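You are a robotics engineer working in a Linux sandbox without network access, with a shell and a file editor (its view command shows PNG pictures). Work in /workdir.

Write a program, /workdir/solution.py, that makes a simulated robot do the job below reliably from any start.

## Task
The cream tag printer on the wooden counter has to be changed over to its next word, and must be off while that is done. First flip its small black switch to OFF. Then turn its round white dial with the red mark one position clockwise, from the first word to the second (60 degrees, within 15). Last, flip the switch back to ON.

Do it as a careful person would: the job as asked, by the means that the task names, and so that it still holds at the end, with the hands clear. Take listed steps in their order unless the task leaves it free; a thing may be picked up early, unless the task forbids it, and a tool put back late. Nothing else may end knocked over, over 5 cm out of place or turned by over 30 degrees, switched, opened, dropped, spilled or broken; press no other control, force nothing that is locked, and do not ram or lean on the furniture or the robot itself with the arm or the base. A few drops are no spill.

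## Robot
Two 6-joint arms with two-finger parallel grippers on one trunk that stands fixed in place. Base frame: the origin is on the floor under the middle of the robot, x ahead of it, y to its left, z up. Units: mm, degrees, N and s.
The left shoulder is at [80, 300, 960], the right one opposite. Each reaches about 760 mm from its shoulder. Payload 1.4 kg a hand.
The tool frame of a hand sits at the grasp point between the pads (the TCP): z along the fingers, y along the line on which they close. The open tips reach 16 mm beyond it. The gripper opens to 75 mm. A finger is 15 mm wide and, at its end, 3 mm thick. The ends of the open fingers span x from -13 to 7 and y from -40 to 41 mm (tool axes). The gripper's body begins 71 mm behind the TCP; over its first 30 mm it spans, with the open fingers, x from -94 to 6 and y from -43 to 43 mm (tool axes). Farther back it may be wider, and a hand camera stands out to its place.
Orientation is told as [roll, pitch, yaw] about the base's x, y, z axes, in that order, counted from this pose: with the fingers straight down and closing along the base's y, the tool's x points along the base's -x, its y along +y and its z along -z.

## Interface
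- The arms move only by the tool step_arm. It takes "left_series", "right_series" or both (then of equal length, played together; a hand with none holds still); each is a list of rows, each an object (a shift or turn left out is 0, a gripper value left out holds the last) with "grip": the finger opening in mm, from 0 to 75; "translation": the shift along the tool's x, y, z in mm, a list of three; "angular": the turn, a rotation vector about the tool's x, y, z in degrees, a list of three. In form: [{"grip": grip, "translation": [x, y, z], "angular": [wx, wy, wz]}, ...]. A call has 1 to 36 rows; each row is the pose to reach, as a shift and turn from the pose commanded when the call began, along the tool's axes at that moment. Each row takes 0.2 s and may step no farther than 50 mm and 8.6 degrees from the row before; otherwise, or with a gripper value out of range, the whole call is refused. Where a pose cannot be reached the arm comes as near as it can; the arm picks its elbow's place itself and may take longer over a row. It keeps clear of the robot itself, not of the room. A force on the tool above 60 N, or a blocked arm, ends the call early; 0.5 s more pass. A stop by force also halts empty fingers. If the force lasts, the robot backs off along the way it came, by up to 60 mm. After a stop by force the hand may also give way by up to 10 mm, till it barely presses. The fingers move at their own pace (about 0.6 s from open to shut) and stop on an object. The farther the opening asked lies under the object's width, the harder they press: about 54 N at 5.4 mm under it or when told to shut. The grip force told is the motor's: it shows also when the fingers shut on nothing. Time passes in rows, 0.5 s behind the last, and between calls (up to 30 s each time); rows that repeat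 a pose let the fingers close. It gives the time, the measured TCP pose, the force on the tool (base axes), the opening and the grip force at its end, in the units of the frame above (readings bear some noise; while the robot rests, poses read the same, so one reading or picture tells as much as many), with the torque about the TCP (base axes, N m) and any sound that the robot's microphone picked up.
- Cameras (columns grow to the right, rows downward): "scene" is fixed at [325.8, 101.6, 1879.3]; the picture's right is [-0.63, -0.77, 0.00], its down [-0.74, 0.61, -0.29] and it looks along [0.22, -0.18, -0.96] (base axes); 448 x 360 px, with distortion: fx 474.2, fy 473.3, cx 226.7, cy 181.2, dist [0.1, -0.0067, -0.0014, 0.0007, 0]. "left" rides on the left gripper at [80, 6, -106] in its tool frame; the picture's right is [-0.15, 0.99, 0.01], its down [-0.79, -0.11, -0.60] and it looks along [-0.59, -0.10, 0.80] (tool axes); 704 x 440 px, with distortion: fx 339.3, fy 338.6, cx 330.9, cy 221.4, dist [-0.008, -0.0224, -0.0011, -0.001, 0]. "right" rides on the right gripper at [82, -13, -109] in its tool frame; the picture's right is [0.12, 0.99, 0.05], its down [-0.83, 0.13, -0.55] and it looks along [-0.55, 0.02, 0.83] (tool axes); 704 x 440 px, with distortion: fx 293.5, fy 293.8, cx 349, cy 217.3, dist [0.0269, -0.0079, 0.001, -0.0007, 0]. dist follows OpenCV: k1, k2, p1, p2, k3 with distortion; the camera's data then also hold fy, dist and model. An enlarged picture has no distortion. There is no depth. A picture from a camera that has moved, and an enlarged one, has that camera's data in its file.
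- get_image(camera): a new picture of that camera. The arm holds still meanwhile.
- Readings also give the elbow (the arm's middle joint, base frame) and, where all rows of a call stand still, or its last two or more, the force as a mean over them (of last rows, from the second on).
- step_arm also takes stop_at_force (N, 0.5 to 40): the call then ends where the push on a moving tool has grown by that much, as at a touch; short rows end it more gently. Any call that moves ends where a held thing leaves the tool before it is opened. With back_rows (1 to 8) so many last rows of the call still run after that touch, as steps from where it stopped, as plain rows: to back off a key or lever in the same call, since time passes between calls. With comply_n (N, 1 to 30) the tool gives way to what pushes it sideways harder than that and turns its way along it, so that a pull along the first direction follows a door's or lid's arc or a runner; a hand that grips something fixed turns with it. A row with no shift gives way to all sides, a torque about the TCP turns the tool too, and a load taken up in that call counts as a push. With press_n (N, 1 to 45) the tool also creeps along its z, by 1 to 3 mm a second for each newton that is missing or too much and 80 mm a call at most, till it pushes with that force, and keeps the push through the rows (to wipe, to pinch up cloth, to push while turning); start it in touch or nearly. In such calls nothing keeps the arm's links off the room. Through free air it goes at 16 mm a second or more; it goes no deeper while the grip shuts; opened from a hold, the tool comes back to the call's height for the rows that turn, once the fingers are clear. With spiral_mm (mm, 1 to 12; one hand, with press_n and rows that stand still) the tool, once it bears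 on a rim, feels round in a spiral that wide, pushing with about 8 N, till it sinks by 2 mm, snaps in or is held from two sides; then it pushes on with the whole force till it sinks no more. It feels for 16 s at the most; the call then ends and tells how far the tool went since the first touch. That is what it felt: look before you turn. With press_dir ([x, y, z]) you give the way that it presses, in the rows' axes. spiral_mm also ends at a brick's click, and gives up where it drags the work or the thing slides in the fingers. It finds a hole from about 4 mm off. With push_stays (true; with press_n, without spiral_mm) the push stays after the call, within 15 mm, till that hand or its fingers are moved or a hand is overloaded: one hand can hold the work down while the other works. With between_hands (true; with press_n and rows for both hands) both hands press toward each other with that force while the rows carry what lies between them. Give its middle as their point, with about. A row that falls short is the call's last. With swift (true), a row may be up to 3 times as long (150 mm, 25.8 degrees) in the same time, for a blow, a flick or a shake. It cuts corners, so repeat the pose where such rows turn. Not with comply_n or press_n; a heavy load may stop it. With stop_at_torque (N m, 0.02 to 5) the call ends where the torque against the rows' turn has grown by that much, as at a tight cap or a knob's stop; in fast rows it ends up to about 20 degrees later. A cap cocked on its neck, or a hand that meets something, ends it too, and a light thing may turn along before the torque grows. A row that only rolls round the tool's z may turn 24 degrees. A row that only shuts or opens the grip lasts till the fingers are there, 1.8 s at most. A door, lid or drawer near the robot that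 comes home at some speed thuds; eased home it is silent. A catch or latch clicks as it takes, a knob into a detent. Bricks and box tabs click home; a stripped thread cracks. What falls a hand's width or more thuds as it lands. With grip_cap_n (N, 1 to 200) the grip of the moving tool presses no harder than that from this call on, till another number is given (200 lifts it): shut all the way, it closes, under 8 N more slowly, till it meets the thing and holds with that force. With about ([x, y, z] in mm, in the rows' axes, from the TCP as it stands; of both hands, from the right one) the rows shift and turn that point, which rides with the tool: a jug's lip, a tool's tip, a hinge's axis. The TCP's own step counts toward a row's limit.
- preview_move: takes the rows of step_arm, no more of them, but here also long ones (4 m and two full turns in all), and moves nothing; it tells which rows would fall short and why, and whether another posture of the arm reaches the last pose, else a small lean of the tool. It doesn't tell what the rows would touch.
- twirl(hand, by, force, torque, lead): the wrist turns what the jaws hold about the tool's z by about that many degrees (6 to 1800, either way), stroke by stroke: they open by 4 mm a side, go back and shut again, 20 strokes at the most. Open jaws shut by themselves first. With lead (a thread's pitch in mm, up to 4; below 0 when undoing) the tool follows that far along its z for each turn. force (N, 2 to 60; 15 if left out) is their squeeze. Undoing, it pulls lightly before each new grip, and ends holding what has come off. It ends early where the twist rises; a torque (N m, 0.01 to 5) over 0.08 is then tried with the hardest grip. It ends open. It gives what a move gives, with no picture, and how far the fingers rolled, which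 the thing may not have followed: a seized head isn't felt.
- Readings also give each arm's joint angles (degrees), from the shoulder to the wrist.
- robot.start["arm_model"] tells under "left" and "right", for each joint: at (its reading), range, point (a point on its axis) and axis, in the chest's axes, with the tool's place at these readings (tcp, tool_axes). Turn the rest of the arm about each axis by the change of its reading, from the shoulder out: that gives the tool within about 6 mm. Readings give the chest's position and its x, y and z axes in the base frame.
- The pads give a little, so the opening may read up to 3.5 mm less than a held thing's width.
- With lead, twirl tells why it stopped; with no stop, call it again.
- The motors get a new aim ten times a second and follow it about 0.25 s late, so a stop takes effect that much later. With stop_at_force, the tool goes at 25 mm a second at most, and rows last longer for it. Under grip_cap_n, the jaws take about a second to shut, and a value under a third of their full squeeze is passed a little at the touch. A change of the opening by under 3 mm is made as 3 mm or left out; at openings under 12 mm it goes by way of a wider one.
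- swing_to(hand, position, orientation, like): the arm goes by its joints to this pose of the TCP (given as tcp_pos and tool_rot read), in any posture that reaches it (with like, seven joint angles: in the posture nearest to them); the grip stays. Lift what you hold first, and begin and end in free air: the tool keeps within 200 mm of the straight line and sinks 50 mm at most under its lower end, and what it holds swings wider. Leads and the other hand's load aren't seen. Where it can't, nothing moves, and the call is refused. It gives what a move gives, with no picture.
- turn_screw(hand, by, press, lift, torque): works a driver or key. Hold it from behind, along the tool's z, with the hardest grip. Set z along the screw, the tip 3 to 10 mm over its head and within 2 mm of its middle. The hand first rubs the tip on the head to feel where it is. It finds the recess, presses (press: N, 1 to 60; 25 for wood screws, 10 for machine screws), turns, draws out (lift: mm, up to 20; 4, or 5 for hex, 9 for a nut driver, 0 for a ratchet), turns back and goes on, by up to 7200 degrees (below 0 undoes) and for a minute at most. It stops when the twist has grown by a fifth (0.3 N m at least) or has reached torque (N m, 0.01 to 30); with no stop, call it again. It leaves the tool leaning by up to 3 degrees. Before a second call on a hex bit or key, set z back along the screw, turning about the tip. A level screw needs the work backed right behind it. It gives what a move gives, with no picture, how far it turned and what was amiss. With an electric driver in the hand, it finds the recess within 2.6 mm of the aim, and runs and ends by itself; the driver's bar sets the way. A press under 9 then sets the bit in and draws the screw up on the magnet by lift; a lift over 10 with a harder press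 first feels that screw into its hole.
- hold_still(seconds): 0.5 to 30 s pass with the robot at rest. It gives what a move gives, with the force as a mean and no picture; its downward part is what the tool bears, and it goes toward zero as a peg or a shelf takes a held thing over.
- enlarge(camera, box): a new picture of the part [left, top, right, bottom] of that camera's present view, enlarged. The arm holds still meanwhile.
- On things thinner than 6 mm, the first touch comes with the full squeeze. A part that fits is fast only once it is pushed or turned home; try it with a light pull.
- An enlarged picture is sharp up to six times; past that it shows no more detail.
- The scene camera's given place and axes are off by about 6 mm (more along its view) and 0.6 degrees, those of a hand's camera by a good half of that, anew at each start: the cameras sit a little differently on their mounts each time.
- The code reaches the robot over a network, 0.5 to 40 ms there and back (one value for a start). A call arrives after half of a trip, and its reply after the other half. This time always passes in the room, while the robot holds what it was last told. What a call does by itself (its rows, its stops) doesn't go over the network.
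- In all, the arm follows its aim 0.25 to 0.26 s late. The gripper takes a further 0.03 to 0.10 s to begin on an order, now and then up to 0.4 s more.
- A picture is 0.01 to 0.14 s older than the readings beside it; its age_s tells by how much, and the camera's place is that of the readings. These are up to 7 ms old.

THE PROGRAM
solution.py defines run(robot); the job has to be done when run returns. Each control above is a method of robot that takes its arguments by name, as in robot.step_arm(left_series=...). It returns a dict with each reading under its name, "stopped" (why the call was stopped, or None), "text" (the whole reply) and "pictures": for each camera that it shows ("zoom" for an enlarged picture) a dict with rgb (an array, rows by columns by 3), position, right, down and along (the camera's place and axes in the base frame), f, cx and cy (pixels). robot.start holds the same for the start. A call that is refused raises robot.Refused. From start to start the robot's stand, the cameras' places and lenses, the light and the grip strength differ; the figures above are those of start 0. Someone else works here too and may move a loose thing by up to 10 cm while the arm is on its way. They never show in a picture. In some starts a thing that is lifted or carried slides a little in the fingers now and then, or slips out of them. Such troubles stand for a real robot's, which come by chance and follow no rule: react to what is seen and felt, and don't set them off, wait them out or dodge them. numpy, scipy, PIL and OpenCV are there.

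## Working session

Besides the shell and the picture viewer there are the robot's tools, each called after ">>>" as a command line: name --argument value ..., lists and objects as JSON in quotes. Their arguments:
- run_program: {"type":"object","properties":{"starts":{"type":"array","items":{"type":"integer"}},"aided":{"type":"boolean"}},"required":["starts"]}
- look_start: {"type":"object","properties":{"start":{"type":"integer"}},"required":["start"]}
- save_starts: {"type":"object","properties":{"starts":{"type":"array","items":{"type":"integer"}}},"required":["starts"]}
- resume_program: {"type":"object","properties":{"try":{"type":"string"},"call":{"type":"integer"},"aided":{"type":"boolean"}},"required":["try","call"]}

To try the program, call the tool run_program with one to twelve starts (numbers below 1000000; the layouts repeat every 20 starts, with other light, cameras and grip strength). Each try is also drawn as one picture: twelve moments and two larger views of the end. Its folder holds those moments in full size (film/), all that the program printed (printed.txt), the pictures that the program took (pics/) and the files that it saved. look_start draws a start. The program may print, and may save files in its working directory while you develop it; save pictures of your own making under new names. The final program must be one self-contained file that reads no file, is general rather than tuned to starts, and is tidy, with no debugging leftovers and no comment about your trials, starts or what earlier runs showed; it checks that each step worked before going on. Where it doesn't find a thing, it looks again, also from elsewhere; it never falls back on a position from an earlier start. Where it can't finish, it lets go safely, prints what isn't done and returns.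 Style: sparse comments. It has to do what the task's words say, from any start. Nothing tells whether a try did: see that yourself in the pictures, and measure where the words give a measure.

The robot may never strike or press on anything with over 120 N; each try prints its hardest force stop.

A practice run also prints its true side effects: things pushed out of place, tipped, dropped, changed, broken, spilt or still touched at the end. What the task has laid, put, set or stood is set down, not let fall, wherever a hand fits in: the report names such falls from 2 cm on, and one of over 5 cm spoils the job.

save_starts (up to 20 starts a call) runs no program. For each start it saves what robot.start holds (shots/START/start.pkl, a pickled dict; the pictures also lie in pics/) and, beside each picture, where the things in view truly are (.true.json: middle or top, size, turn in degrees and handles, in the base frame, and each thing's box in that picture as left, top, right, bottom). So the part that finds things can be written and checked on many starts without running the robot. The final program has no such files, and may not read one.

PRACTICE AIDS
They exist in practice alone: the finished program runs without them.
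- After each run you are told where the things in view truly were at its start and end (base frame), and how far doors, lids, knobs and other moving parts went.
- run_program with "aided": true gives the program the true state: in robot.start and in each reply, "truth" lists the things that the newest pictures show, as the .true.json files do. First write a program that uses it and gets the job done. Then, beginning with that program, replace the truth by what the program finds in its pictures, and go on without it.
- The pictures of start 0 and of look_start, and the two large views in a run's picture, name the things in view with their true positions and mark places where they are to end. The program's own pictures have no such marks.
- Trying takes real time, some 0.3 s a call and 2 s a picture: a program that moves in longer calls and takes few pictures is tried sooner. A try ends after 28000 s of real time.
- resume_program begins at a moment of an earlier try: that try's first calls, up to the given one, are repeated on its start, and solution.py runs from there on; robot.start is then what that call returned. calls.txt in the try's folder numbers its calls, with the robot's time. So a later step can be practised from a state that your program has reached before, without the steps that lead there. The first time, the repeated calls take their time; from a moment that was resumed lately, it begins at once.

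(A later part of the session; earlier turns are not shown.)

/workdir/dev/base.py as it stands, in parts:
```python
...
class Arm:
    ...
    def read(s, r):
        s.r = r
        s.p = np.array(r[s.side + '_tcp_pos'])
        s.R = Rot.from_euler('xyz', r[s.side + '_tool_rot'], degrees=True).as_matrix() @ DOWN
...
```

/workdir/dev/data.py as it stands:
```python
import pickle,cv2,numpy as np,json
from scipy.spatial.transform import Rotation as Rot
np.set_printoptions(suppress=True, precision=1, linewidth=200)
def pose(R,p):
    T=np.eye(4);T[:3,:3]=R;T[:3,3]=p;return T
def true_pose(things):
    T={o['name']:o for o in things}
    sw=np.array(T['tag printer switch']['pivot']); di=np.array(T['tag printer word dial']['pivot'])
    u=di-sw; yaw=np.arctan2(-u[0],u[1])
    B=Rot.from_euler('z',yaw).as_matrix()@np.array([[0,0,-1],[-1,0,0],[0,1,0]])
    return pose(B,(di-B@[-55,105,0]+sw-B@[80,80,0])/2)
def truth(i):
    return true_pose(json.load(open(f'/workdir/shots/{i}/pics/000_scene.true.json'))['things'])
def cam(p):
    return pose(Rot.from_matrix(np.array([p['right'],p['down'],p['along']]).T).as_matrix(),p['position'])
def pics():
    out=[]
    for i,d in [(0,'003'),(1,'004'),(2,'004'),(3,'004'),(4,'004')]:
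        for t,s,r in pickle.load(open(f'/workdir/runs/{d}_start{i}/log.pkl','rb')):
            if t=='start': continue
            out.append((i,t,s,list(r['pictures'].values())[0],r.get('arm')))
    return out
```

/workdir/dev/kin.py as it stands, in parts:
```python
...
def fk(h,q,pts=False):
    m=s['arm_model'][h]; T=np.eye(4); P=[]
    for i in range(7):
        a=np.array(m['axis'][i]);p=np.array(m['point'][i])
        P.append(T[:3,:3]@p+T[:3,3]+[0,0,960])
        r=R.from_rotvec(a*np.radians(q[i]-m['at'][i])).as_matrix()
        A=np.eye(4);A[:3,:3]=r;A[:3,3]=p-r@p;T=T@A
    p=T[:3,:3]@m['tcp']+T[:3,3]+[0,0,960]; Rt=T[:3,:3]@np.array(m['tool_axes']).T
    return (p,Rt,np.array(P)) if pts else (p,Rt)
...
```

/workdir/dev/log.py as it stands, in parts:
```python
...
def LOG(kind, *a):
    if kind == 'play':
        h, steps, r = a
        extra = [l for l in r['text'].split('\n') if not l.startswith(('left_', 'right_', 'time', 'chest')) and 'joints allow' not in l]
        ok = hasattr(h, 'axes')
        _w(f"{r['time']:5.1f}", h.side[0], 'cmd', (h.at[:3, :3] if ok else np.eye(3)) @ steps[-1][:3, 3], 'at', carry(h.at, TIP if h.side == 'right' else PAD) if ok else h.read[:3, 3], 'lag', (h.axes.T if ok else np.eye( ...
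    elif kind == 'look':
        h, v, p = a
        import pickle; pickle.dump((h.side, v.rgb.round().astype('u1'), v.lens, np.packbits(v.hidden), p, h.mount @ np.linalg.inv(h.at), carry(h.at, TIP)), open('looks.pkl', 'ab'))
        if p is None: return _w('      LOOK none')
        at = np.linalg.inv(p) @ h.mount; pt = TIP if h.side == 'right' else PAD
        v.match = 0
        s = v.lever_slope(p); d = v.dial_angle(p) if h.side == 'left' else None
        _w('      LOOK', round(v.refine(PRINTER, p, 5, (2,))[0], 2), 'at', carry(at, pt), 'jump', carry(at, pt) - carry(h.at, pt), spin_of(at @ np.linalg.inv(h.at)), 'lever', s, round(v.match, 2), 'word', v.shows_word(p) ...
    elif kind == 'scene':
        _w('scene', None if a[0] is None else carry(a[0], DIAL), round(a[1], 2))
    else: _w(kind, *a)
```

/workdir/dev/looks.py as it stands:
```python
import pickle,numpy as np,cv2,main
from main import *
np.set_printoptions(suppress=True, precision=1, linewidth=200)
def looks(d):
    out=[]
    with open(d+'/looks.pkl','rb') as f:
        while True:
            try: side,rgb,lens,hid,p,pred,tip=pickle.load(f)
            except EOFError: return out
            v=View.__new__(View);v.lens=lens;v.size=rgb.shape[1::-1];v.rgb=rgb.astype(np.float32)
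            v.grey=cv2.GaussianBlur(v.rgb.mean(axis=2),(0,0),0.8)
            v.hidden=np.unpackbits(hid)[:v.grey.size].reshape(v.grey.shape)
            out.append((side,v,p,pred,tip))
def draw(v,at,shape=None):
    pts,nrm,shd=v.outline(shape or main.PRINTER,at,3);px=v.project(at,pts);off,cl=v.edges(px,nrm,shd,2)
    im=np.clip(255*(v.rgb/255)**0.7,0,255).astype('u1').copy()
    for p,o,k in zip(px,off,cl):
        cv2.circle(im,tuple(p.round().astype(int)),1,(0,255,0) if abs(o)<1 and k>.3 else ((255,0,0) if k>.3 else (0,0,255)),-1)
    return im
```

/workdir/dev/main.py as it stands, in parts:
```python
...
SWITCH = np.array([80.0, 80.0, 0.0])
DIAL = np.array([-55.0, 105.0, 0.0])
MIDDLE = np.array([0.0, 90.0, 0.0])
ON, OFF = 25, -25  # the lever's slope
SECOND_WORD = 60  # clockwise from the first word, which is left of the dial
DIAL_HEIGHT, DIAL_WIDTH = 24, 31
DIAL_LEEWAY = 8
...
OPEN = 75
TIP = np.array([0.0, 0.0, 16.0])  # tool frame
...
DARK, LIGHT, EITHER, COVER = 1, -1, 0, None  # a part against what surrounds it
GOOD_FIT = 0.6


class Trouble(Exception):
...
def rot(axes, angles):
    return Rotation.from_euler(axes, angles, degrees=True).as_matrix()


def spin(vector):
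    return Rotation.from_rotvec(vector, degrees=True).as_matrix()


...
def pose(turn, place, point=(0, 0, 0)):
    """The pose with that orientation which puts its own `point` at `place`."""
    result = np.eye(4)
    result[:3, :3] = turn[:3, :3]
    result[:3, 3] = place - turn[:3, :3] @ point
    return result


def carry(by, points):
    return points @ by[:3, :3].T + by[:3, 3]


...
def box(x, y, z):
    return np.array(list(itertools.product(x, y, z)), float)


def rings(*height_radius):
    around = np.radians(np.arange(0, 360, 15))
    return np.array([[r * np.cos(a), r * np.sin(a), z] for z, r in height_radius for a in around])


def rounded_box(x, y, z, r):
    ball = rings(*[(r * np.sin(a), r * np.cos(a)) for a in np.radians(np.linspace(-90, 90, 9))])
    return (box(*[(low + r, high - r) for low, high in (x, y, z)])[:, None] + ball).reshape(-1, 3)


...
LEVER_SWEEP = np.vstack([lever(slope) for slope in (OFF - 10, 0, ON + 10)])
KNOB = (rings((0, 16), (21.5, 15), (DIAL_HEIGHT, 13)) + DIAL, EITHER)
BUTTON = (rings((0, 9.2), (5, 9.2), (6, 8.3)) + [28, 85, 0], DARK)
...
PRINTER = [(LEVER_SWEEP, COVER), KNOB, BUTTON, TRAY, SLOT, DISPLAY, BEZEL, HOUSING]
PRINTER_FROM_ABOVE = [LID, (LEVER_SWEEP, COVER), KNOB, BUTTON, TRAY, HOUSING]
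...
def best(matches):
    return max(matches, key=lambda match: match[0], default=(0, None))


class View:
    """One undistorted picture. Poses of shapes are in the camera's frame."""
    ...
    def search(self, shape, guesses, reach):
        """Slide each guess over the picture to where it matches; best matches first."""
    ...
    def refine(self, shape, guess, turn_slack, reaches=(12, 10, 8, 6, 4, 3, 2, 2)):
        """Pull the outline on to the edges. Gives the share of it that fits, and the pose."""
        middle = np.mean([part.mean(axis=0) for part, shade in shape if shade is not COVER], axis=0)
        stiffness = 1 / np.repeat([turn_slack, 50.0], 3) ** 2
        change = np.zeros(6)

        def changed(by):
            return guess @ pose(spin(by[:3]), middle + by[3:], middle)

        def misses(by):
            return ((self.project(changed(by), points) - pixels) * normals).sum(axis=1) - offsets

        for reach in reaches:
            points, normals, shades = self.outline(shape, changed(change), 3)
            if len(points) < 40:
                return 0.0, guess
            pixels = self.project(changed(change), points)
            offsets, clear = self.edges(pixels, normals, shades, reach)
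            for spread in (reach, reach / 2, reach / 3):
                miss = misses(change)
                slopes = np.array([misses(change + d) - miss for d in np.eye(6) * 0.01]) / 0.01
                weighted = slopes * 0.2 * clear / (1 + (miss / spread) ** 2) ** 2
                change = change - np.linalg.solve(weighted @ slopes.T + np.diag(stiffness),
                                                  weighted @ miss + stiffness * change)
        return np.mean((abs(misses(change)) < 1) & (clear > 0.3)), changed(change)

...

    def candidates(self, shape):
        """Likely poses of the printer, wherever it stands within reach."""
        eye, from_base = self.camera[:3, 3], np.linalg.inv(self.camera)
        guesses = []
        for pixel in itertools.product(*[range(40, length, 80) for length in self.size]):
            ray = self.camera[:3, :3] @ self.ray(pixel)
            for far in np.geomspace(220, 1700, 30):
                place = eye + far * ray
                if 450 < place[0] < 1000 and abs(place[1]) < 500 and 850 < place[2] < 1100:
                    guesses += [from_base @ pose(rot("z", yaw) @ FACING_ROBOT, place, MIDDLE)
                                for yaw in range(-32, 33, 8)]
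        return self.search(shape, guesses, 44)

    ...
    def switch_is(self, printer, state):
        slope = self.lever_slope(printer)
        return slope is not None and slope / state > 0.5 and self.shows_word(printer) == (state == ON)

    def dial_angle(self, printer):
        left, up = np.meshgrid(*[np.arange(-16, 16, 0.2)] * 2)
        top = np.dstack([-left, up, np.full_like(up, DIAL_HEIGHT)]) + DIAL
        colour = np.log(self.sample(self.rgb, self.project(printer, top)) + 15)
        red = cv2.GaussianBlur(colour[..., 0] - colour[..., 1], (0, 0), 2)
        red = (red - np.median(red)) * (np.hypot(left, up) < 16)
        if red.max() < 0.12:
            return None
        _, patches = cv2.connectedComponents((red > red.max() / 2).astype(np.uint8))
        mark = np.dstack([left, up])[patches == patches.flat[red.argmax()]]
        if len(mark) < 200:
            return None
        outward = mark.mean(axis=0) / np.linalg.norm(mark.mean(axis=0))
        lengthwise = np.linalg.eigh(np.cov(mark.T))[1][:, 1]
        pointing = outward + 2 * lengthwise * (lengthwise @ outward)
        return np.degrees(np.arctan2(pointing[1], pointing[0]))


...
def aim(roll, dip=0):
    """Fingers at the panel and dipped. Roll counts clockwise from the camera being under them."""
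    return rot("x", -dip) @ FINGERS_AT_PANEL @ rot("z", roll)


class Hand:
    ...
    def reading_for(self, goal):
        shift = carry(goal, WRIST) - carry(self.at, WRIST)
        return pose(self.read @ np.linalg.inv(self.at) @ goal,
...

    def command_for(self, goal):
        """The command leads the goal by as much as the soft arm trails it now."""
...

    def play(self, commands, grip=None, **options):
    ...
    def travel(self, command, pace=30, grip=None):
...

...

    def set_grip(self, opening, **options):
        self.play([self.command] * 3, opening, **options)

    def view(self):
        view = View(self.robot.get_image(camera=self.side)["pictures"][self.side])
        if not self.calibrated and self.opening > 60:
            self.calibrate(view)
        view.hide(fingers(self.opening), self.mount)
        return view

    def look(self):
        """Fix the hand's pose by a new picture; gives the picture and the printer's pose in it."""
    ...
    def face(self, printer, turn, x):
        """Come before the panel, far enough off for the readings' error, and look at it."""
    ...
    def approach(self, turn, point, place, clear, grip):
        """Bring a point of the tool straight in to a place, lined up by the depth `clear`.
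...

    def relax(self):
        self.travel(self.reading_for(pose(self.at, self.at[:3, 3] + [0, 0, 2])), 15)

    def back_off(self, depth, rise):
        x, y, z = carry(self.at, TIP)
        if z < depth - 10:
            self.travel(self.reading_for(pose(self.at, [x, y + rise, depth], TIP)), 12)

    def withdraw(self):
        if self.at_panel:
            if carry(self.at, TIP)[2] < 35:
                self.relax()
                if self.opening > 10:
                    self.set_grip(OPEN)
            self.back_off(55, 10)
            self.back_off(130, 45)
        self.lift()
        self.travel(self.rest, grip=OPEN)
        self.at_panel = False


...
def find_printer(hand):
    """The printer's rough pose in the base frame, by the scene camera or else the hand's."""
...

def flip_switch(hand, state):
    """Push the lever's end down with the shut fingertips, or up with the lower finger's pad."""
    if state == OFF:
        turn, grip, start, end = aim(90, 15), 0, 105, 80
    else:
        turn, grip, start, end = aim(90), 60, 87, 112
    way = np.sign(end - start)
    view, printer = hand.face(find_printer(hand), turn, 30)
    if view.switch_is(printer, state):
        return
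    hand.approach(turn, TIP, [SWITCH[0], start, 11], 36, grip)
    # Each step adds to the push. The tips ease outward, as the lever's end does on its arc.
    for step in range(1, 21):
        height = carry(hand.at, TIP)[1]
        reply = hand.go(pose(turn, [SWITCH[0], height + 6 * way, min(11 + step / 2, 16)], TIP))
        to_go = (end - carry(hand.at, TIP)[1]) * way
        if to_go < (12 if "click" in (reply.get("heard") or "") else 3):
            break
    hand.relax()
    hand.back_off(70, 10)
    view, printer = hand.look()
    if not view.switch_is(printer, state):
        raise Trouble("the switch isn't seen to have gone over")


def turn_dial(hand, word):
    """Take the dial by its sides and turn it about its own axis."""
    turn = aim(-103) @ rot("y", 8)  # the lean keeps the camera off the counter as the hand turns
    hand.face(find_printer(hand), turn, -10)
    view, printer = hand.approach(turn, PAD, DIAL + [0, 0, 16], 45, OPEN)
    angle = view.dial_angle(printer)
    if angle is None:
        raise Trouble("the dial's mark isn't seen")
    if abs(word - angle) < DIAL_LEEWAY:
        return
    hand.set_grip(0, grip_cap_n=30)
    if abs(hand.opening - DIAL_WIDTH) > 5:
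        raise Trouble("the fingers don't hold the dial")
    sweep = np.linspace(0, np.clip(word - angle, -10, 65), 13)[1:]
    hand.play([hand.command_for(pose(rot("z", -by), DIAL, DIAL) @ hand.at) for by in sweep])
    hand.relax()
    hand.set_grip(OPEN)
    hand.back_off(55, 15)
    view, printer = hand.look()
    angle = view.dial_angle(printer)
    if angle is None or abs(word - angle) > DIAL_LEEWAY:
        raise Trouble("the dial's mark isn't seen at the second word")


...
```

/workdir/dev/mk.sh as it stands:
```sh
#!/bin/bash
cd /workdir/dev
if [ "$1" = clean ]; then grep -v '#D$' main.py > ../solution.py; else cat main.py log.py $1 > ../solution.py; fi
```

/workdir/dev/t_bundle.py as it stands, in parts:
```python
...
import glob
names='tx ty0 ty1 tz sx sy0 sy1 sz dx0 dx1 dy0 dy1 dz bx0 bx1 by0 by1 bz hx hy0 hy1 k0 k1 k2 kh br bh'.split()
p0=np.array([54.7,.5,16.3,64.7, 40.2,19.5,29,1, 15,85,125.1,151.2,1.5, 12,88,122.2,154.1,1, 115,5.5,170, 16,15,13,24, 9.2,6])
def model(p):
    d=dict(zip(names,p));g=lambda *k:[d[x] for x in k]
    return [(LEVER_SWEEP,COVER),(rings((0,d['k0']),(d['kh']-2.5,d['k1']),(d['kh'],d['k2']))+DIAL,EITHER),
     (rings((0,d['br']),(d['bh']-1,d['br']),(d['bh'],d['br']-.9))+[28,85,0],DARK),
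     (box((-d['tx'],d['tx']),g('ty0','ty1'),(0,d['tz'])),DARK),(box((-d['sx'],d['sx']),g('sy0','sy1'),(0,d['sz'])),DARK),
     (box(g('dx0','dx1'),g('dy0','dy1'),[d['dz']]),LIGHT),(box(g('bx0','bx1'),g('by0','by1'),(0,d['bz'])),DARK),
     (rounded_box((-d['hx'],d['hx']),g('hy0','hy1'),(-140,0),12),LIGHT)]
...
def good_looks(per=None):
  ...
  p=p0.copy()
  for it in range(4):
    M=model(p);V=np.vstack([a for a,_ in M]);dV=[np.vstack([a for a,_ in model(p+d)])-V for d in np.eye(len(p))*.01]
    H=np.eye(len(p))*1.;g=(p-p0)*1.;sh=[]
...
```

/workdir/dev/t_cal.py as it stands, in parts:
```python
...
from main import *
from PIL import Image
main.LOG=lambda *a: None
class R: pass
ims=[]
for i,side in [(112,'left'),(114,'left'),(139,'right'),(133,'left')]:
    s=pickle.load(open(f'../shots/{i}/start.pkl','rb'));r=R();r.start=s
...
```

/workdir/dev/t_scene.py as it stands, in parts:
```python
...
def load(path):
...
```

```bash
cd /workdir/dev && export OMP_NUM_THREADS=1 && python - <<'EOF'
s=open('t_bundle.py').read()
s=s.replace("k2 kh br bh'","k2 kh br bh tr tilt'")
s=s.replace("p0=np.array([54.7,.5,16.3,64.7, 40.2,19.5,29,1,","p0=np.array([54.5,1,16.5,66.5, 40,20.3,29.8,2.4,").replace("16,15,13,24, 9.2,6])","16,15,14,21.7, 9.2,5.3,3,0])")
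s=s.replace("(box((-d['tx'],d['tx']),g('ty0','ty1'),(0,d['tz'])),DARK)","(rounded_box((-d['tx'],d['tx']),g('ty0','ty1'),(-1,d['tz']),d['tr'])@rot('x',d['tilt']).T,DARK)")
s=s.replace("range(4):\n    M","range(7):\n    M")
s+='''
  from PIL import Image
  o=np.argsort(sh);ims=[draw(L[i][2],poses[i],model(p)) for i in o[[0,3,10,30,60,100]]]
  Image.fromarray(np.vstack([np.hstack(ims[:2]),np.hstack(ims[2:4]),np.hstack(ims[4:])])).save('/tmp/a.png')
'''
open('t_bundle.py','w').write(s)
EOF
python t_bundle.py
```

```text
186
[0.69, 0.73, 0.8, 0.86, 0.94] {'tx': 54.1, 'ty0': 1.9, 'ty1': 16.9, 'tz': 66.5, 'sx': 39.7, 'sy0': 20.6, 'sy1': 30.0, 'sz': 2.6, 'dx0': 14.9, 'dx1': 84.8, 'dy0': 125.1, 'dy1': 151.2, 'dz': 1.6, 'bx0': 12.0, 'bx1': 87.7, 'by0': 122.2, 'by1': 154.1, 'bz': 1.0, 'hx': 115.0, 'hy0': 5.4, 'hy1': 170.1, 'k0': 16.1, 'k1': 15.1, 'k2': 14.1, 'kh': 21.6, 'br': 9.3, 'bh': 5.8, 'tr': 2.9, 'tilt': 0.8}
[0.76, 0.79, 0.84, 0.88, 0.94] {'tx': 53.9, 'ty0': 2.1, 'ty1': 17.1, 'tz': 66.7, 'sx': 39.7, 'sy0': 20.6, 'sy1': 30.1, 'sz': 2.5, 'dx0': 14.9, 'dx1': 84.7, 'dy0': 125.1, 'dy1': 151.2, 'dz': 1.6, 'bx0': 12.0, 'bx1': 87.6, 'by0': 122.2, 'by1': 154.1, 'bz': 1.0, 'hx': 114.9, 'hy0': 5.4, 'hy1': 170.0, 'k0': 16.1, 'k1': 15.1, 'k2': 14.1, 'kh': 21.6, 'br': 9.3, 'bh': 5.7, 'tr': 2.9, 'tilt': 0.9}
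[0.77, 0.81, 0.85, 0.88, 0.95] {'tx': 53.8, 'ty0': 2.2, 'ty1': 17.2, 'tz': 66.8, 'sx': 39.7, 'sy0': 20.6, 'sy1': 30.1, 'sz': 2.5, 'dx0': 14.9, 'dx1': 84.7, 'dy0': 125.1, 'dy1': 151.1, 'dz': 1.6, 'bx0': 12.0, 'bx1': 87.6, 'by0': 122.2, 'by1': 154.0, 'bz': 0.9, 'hx': 114.8, 'hy0': 5.5, 'hy1': 170.0, 'k0': 16.1, 'k1': 15.1, 'k2': 14.1, 'kh': 21.7, 'br': 9.3, 'bh': 5.5, 'tr': 2.9, 'tilt': 0.8}
[0.77, 0.81, 0.85, 0.88, 0.94] {'tx': 53.8, 'ty0': 2.3, 'ty1': 17.2, 'tz': 66.9, 'sx': 39.7, 'sy0': 20.6, 'sy1': 30.2, 'sz': 2.4, 'dx0': 14.9, 'dx1': 84.6, 'dy0': 125.1, 'dy1': 151.1, 'dz': 1.6, 'bx0': 11.9, 'bx1': 87.6, 'by0': 122.2, 'by1': 154.0, 'bz': 0.9, 'hx': 114.8, 'hy0': 5.5, 'hy1': 169.9, 'k0': 16.1, 'k1': 15.1, 'k2': 14.1, 'kh': 21.7, 'br': 9.3, 'bh': 5.5, 'tr': 2.9, 'tilt': 0.8}
[0.77, 0.81, 0.85, 0.89, 0.95] {'tx': 53.8, 'ty0': 2.3, 'ty1': 17.2, 'tz': 66.9, 'sx': 39.7, 'sy0': 20.6, 'sy1': 30.2, 'sz': 2.4, 'dx0': 14.9, 'dx1': 84.6, 'dy0': 125.1, 'dy1': 151.1, 'dz': 1.6, 'bx0': 11.9, 'bx1': 87.6, 'by0': 122.2, 'by1': 154.0, 'bz': 0.9, 'hx': 114.8, 'hy0': 5.5, 'hy1': 169.9, 'k0': 16.1, 'k1': 15.1, 'k2': 14.1, 'kh': 21.6, 'br': 9.3, 'bh': 5.5, 'tr': 2.9, 'tilt': 0.8}
[0.77, 0.81, 0.85, 0.89, 0.95] {'tx': 53.8, 'ty0': 2.3, 'ty1': 17.2, 'tz': 66.9, 'sx': 39.7, 'sy0': 20.6, 'sy1': 30.2, 'sz': 2.4, 'dx0': 14.9, 'dx1': 84.6, 'dy0': 125.1, 'dy1': 151.1, 'dz': 1.6, 'bx0': 11.9, 'bx1': 87.5, 'by0': 122.2, 'by1': 154.0, 'bz': 0.9, 'hx': 114.8, 'hy0': 5.5, 'hy1': 169.9, 'k0': 16.1, 'k1': 15.1, 'k2': 14.1, 'kh': 21.7, 'br': 9.3, 'bh': 5.4, 'tr': 2.9, 'tilt': 0.7}
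[0.77, 0.81, 0.85, 0.89, 0.95] {'tx': 53.8, 'ty0': 2.3, 'ty1': 17.2, 'tz': 66.9, 'sx': 39.7, 'sy0': 20.6, 'sy1': 30.2, 'sz': 2.4, 'dx0': 14.9, 'dx1': 84.6, 'dy0': 125.1, 'dy1': 151.1, 'dz': 1.6, 'bx0': 11.9, 'bx1': 87.5, 'by0': 122.2, 'by1': 154.0, 'bz': 0.9, 'hx': 114.8, 'hy0': 5.5, 'hy1': 169.9, 'k0': 16.1, 'k1': 15.1, 'k2': 14.1, 'kh': 21.7, 'br': 9.3, 'bh': 5.4, 'tr': 2.9, 'tilt': 0.7}
```

View /tmp/a.png

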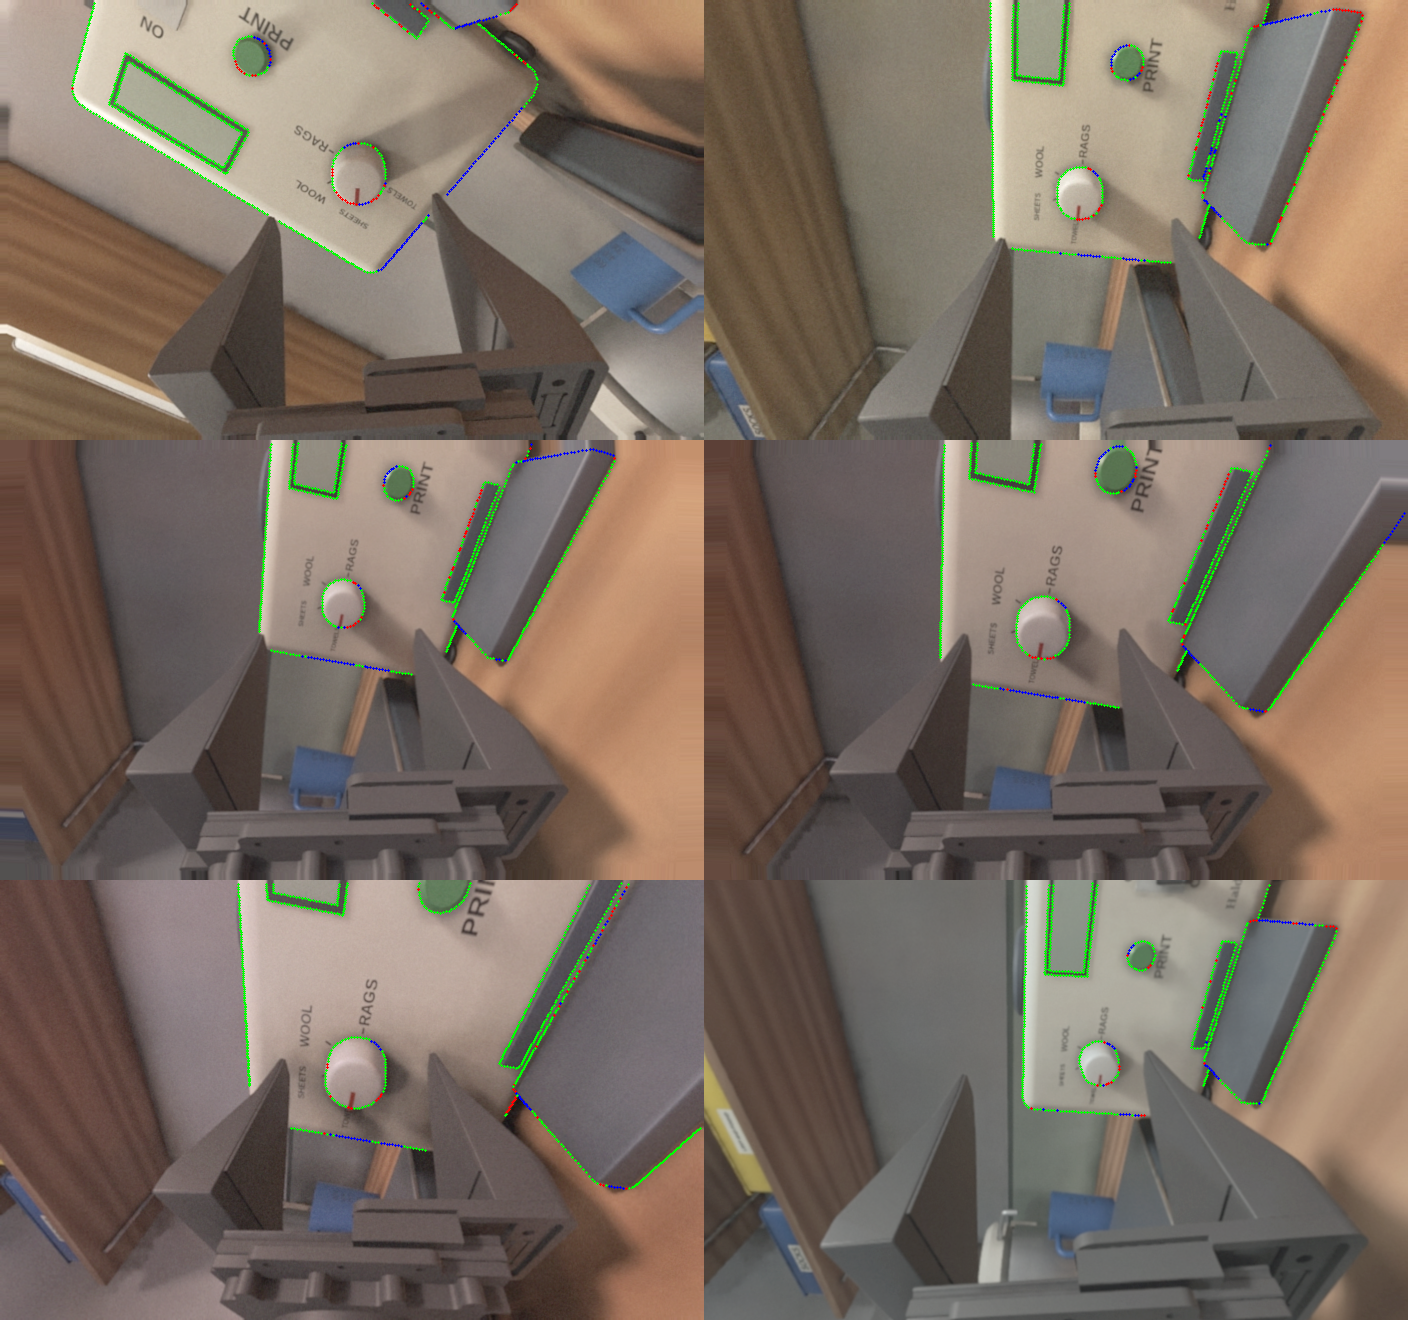

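```bash
cd /workdir/dev && export OMP_NUM_THREADS=1 && python - <<'EOF'
s=open('main.py').read()
old=s[s.index('KNOB = ('):s.index('LID = (')]
new='''KNOB = (rings((0, 16), (19.5, 15), (22, 14)) + DIAL, EITHER)
BUTTON = (rings((0, 9.3), (4.5, 9.3), (5.5, 8.4)) + [28, 85, 0], DARK)
TRAY = (rounded_box((-53.8, 53.8), (1.6, 17.1), (-1, 67), 3), DARK)
SLOT = (box((-39.8, 39.8), (20.6, 30.1), (0, 2.4)), DARK)
DISPLAY = (box((15, 84.7), (125.1, 151.2), [1.6]), LIGHT)
BEZEL = (box((12, 87.7), (122.2, 154.1), (0, 1)), DARK)
'''
s=s.replace(old,new).replace("DIAL_HEIGHT, DIAL_WIDTH = 24, 31","MARK_HEIGHT, DIAL_WIDTH = 23, 31").replace("np.full_like(up, DIAL_HEIGHT)","np.full_like(up, MARK_HEIGHT)")
s=s.replace("        return np.mean((abs(misses(change)) < 1) & (clear > 0.3)), changed(change)","        self.last = misses(change), clear, normals  #D\n        return np.mean((abs(misses(change)) < 1) & (clear > 0.3)), changed(change)")
open('main.py','w').write(s)
EOF
cat > t_score.py <<'EOF'
from t_bundle import *
import data
from t_scene import load
def scores(v):
    m,c,n=v.last;out=[]
    for tol in(1,1.5):
        ok=(abs(m)<tol)&(c>.3);f=n[ok];ev=np.clip(np.linalg.eigvals(np.linalg.solve(n.T@n+1e-6*np.eye(2),f.T@f)).real,0,1)
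        out+=[ok.mean(),np.sqrt(ev.prod()),ev.min()]
    return out
def report(name,T,F):
    print(name,len(T),len(F))
    for q in(0,2,10,50):print('  true',q,np.percentile(T,q,axis=0).round(2).tolist())
    for q in(100,99.9,99,90):print('  false',q,np.percentile(F,q,axis=0).round(2).tolist())
T=[];F=[]
for path in sorted(glob.glob('../shots/*/pics/000_scene.png'))+sorted(glob.glob('../runs/00[69]*/pics/*scene.png')):
    v=View(load(path));fs=[]
    for g in v.candidates(PRINTER_FROM_ABOVE)[:20]:
        s,a=v.refine(PRINTER_FROM_ABOVE,g,1,(6,5,4,3,2,2))
        if s>0:fs.append((s,a,scores(v)))
    b=best(fs);T.append(b[2]);F+=[f[2] for f in fs if np.linalg.norm(carry(f[1],MIDDLE)-carry(b[1],MIDDLE))>45]
report('scene',T,F)
rng=np.random.default_rng(0);T=[];F=[]
for d,side,v,p,pred,tip in good_looks(6):
    s,p=v.refine(PRINTER,p,5,(6,4,3,2,2));T.append(scores(v))
    c=DIAL if side=='left' else SWITCH
    gs=[p@pose(spin(rng.normal(0,3,3)),c+rng.normal(0,20,3),c) for _ in range(14)]
    for g in gs[:4]+v.search(PRINTER,gs[4:],70)[:8]:
        s,a=v.refine(PRINTER,g,5)
        if s>0 and np.linalg.norm(carry(a,c)-carry(p,c))>6:F.append(scores(v))
report('hand',T,F)
EOF
time python t_score.py
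```

```text
scene 137 696
  true 0 [0.61, 0.6, 0.48, 0.72, 0.73, 0.61]
  true 2 [0.62, 0.61, 0.52, 0.74, 0.74, 0.64]
  true 10 [0.67, 0.66, 0.62, 0.78, 0.77, 0.73]
  true 50 [0.78, 0.77, 0.73, 0.85, 0.85, 0.81]
  false 100 [0.42, 0.42, 0.4, 0.5, 0.49, 0.46]
  false 99.9 [0.42, 0.42, 0.4, 0.49, 0.49, 0.46]
  false 99 [0.41, 0.41, 0.39, 0.48, 0.47, 0.45]
  false 90 [0.32, 0.32, 0.28, 0.4, 0.39, 0.36]
hand 186 1498
  true 0 [0.76, 0.71, 0.57, 0.82, 0.76, 0.61]
  true 2 [0.78, 0.73, 0.61, 0.84, 0.78, 0.65]
  true 10 [0.81, 0.77, 0.67, 0.86, 0.82, 0.73]
  true 50 [0.88, 0.87, 0.82, 0.91, 0.9, 0.87]
  false 100 [0.76, 0.71, 0.6, 0.81, 0.78, 0.7]
  false 99.9 [0.76, 0.67, 0.57, 0.79, 0.75, 0.69]
  false 99 [0.72, 0.59, 0.46, 0.76, 0.67, 0.59]
  false 90 [0.56, 0.39, 0.28, 0.59, 0.43, 0.33]
real	3m0.288s
user	2m37.569s
sys	0m1.460s
```

```bash
cd /workdir/dev && export OMP_NUM_THREADS=1 && python - <<'EOF'
s=open('main.py').read()
def swap(a,b,new):
    global s
    i=s.index(a);j=s.index(b,i);s=s[:i]+new+s[j:]
swap("        self.last = misses","    def candidates",'''        self.last = misses(change), clear, normals  #D
        # Edges count only as far as they fit both ways, across and along.
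        fitting = normals[(abs(misses(change)) < 1.5) & (clear > 0.3)]
        share = abs(np.linalg.det(fitting.T @ fitting)) / (np.linalg.det(normals.T @ normals) + 1)
        return np.sqrt(share), changed(change)

    def printer_near(self, guess):
        """The printer's pose from a rough one, or None."""
        middle = carry(guess, MIDDLE)
        share, at = self.refine(PRINTER, guess, 5)
        if share > GOOD_FIT and np.linalg.norm(carry(at, MIDDLE) - middle) < 6:
            return at
        fits = [(share, at)]
        sight = middle / np.linalg.norm(middle)
        for reach in (20, 70, 170):
            guesses = [pose(spin(sight * roll) @ guess[:3, :3], middle * far, MIDDLE)
                       for roll in (-6, -3, 0, 3, 6)
                       for far in np.exp(np.linspace(-1, 1, 3 + reach // 20 * 2) * reach / 400)]
            fits += [self.refine(PRINTER, at, 5) for at in self.search(PRINTER, guesses, reach)[:5]]
            if best(fits)[0] > SURE_FIT:
                break
        share, at = self.refine(PRINTER, best(fits)[1], 5, (6, 4, 3, 2, 2))
        return at if share > GOOD_FIT else None

''')
s=s.replace("GOOD_FIT = 0.6\n","GOOD_FIT, SURE_FIT = 0.6, 0.8\n")
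s=s.replace("MARK_HEIGHT, DIAL_WIDTH = 23, 31","MARK_HEIGHT, DIAL_WIDTH, LEVER_THICKNESS = 23, 31, 8")
swap("    def set_grip","    def view(",'''    def take(self, width, force):
        self.play([self.command] * 3, 0, grip_cap_n=force)
        if abs(self.opening - width) > 5:
            raise Trouble(f"the {self.side} fingers don't hold their control")

    def swing(self, axis, pivot, angle):
        self.play([self.command_for(pose(rot(axis, by), pivot, pivot) @ self.at)
                   for by in np.linspace(0, angle, 4 + int(abs(angle) / 6))[1:]])

    def relax(self):
        """Give up the command's lead, and lean a little away from the panel."""
        self.travel(self.reading_for(pose(self.at, self.at[:3, 3] + [0, 0, 3])), 15)

    def let_go(self):
        self.relax()
        self.play([self.command] * 3, min(self.opening + 36, OPEN))

''')
swap("    def relax(self):\n        self.travel","    def back_off","")
s=s.replace('''                self.relax()
                if self.opening > 10:
                    self.set_grip(OPEN)
''','''                self.let_go()
''')
swap("def flip_switch","    view, printer = hand.look()\n    if not view.switch_is",'''def flip_switch(hand, state):
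    """Pinch the lever and rock it past its middle; once let go, it snaps home."""
    turn = aim(90)
    view, printer = hand.face(find_printer(hand), turn, 30)
    if view.switch_is(printer, state):
        return
    hand.approach(turn, TIP, SWITCH + [0, 0, 7], 36, 50)
    hand.relax()
    hand.take(LEVER_THICKNESS, 200)
    slope = 12 if state == ON else -8  # any lower, and the wrist would near the counter
    hand.swing("x", SWITCH, -slope - np.degrees(np.arcsin(hand.at[1, 2])))
    hand.let_go()
    hand.back_off(70, 15)
''')
swap("    hand.set_grip(0, grip_cap_n=30)","    hand.back_off(55, 15)",'''    hand.take(DIAL_WIDTH, 30)
    hand.swing("z", DIAL, -np.clip(word - angle, -10, 65))
    hand.let_go()
''')
open('main.py','w').write(s)
l=open('log.py').read()
l=l.replace("'w', h.opening,","'dip', round(float(np.degrees(np.arcsin(-h.at[1, 2]))), 1) if ok else '', 'w', h.opening,")
open('log.py','w').write(l)
EOF
grep -n "set_grip" main.py; ./mk.sh
```

```text
(no output)
```

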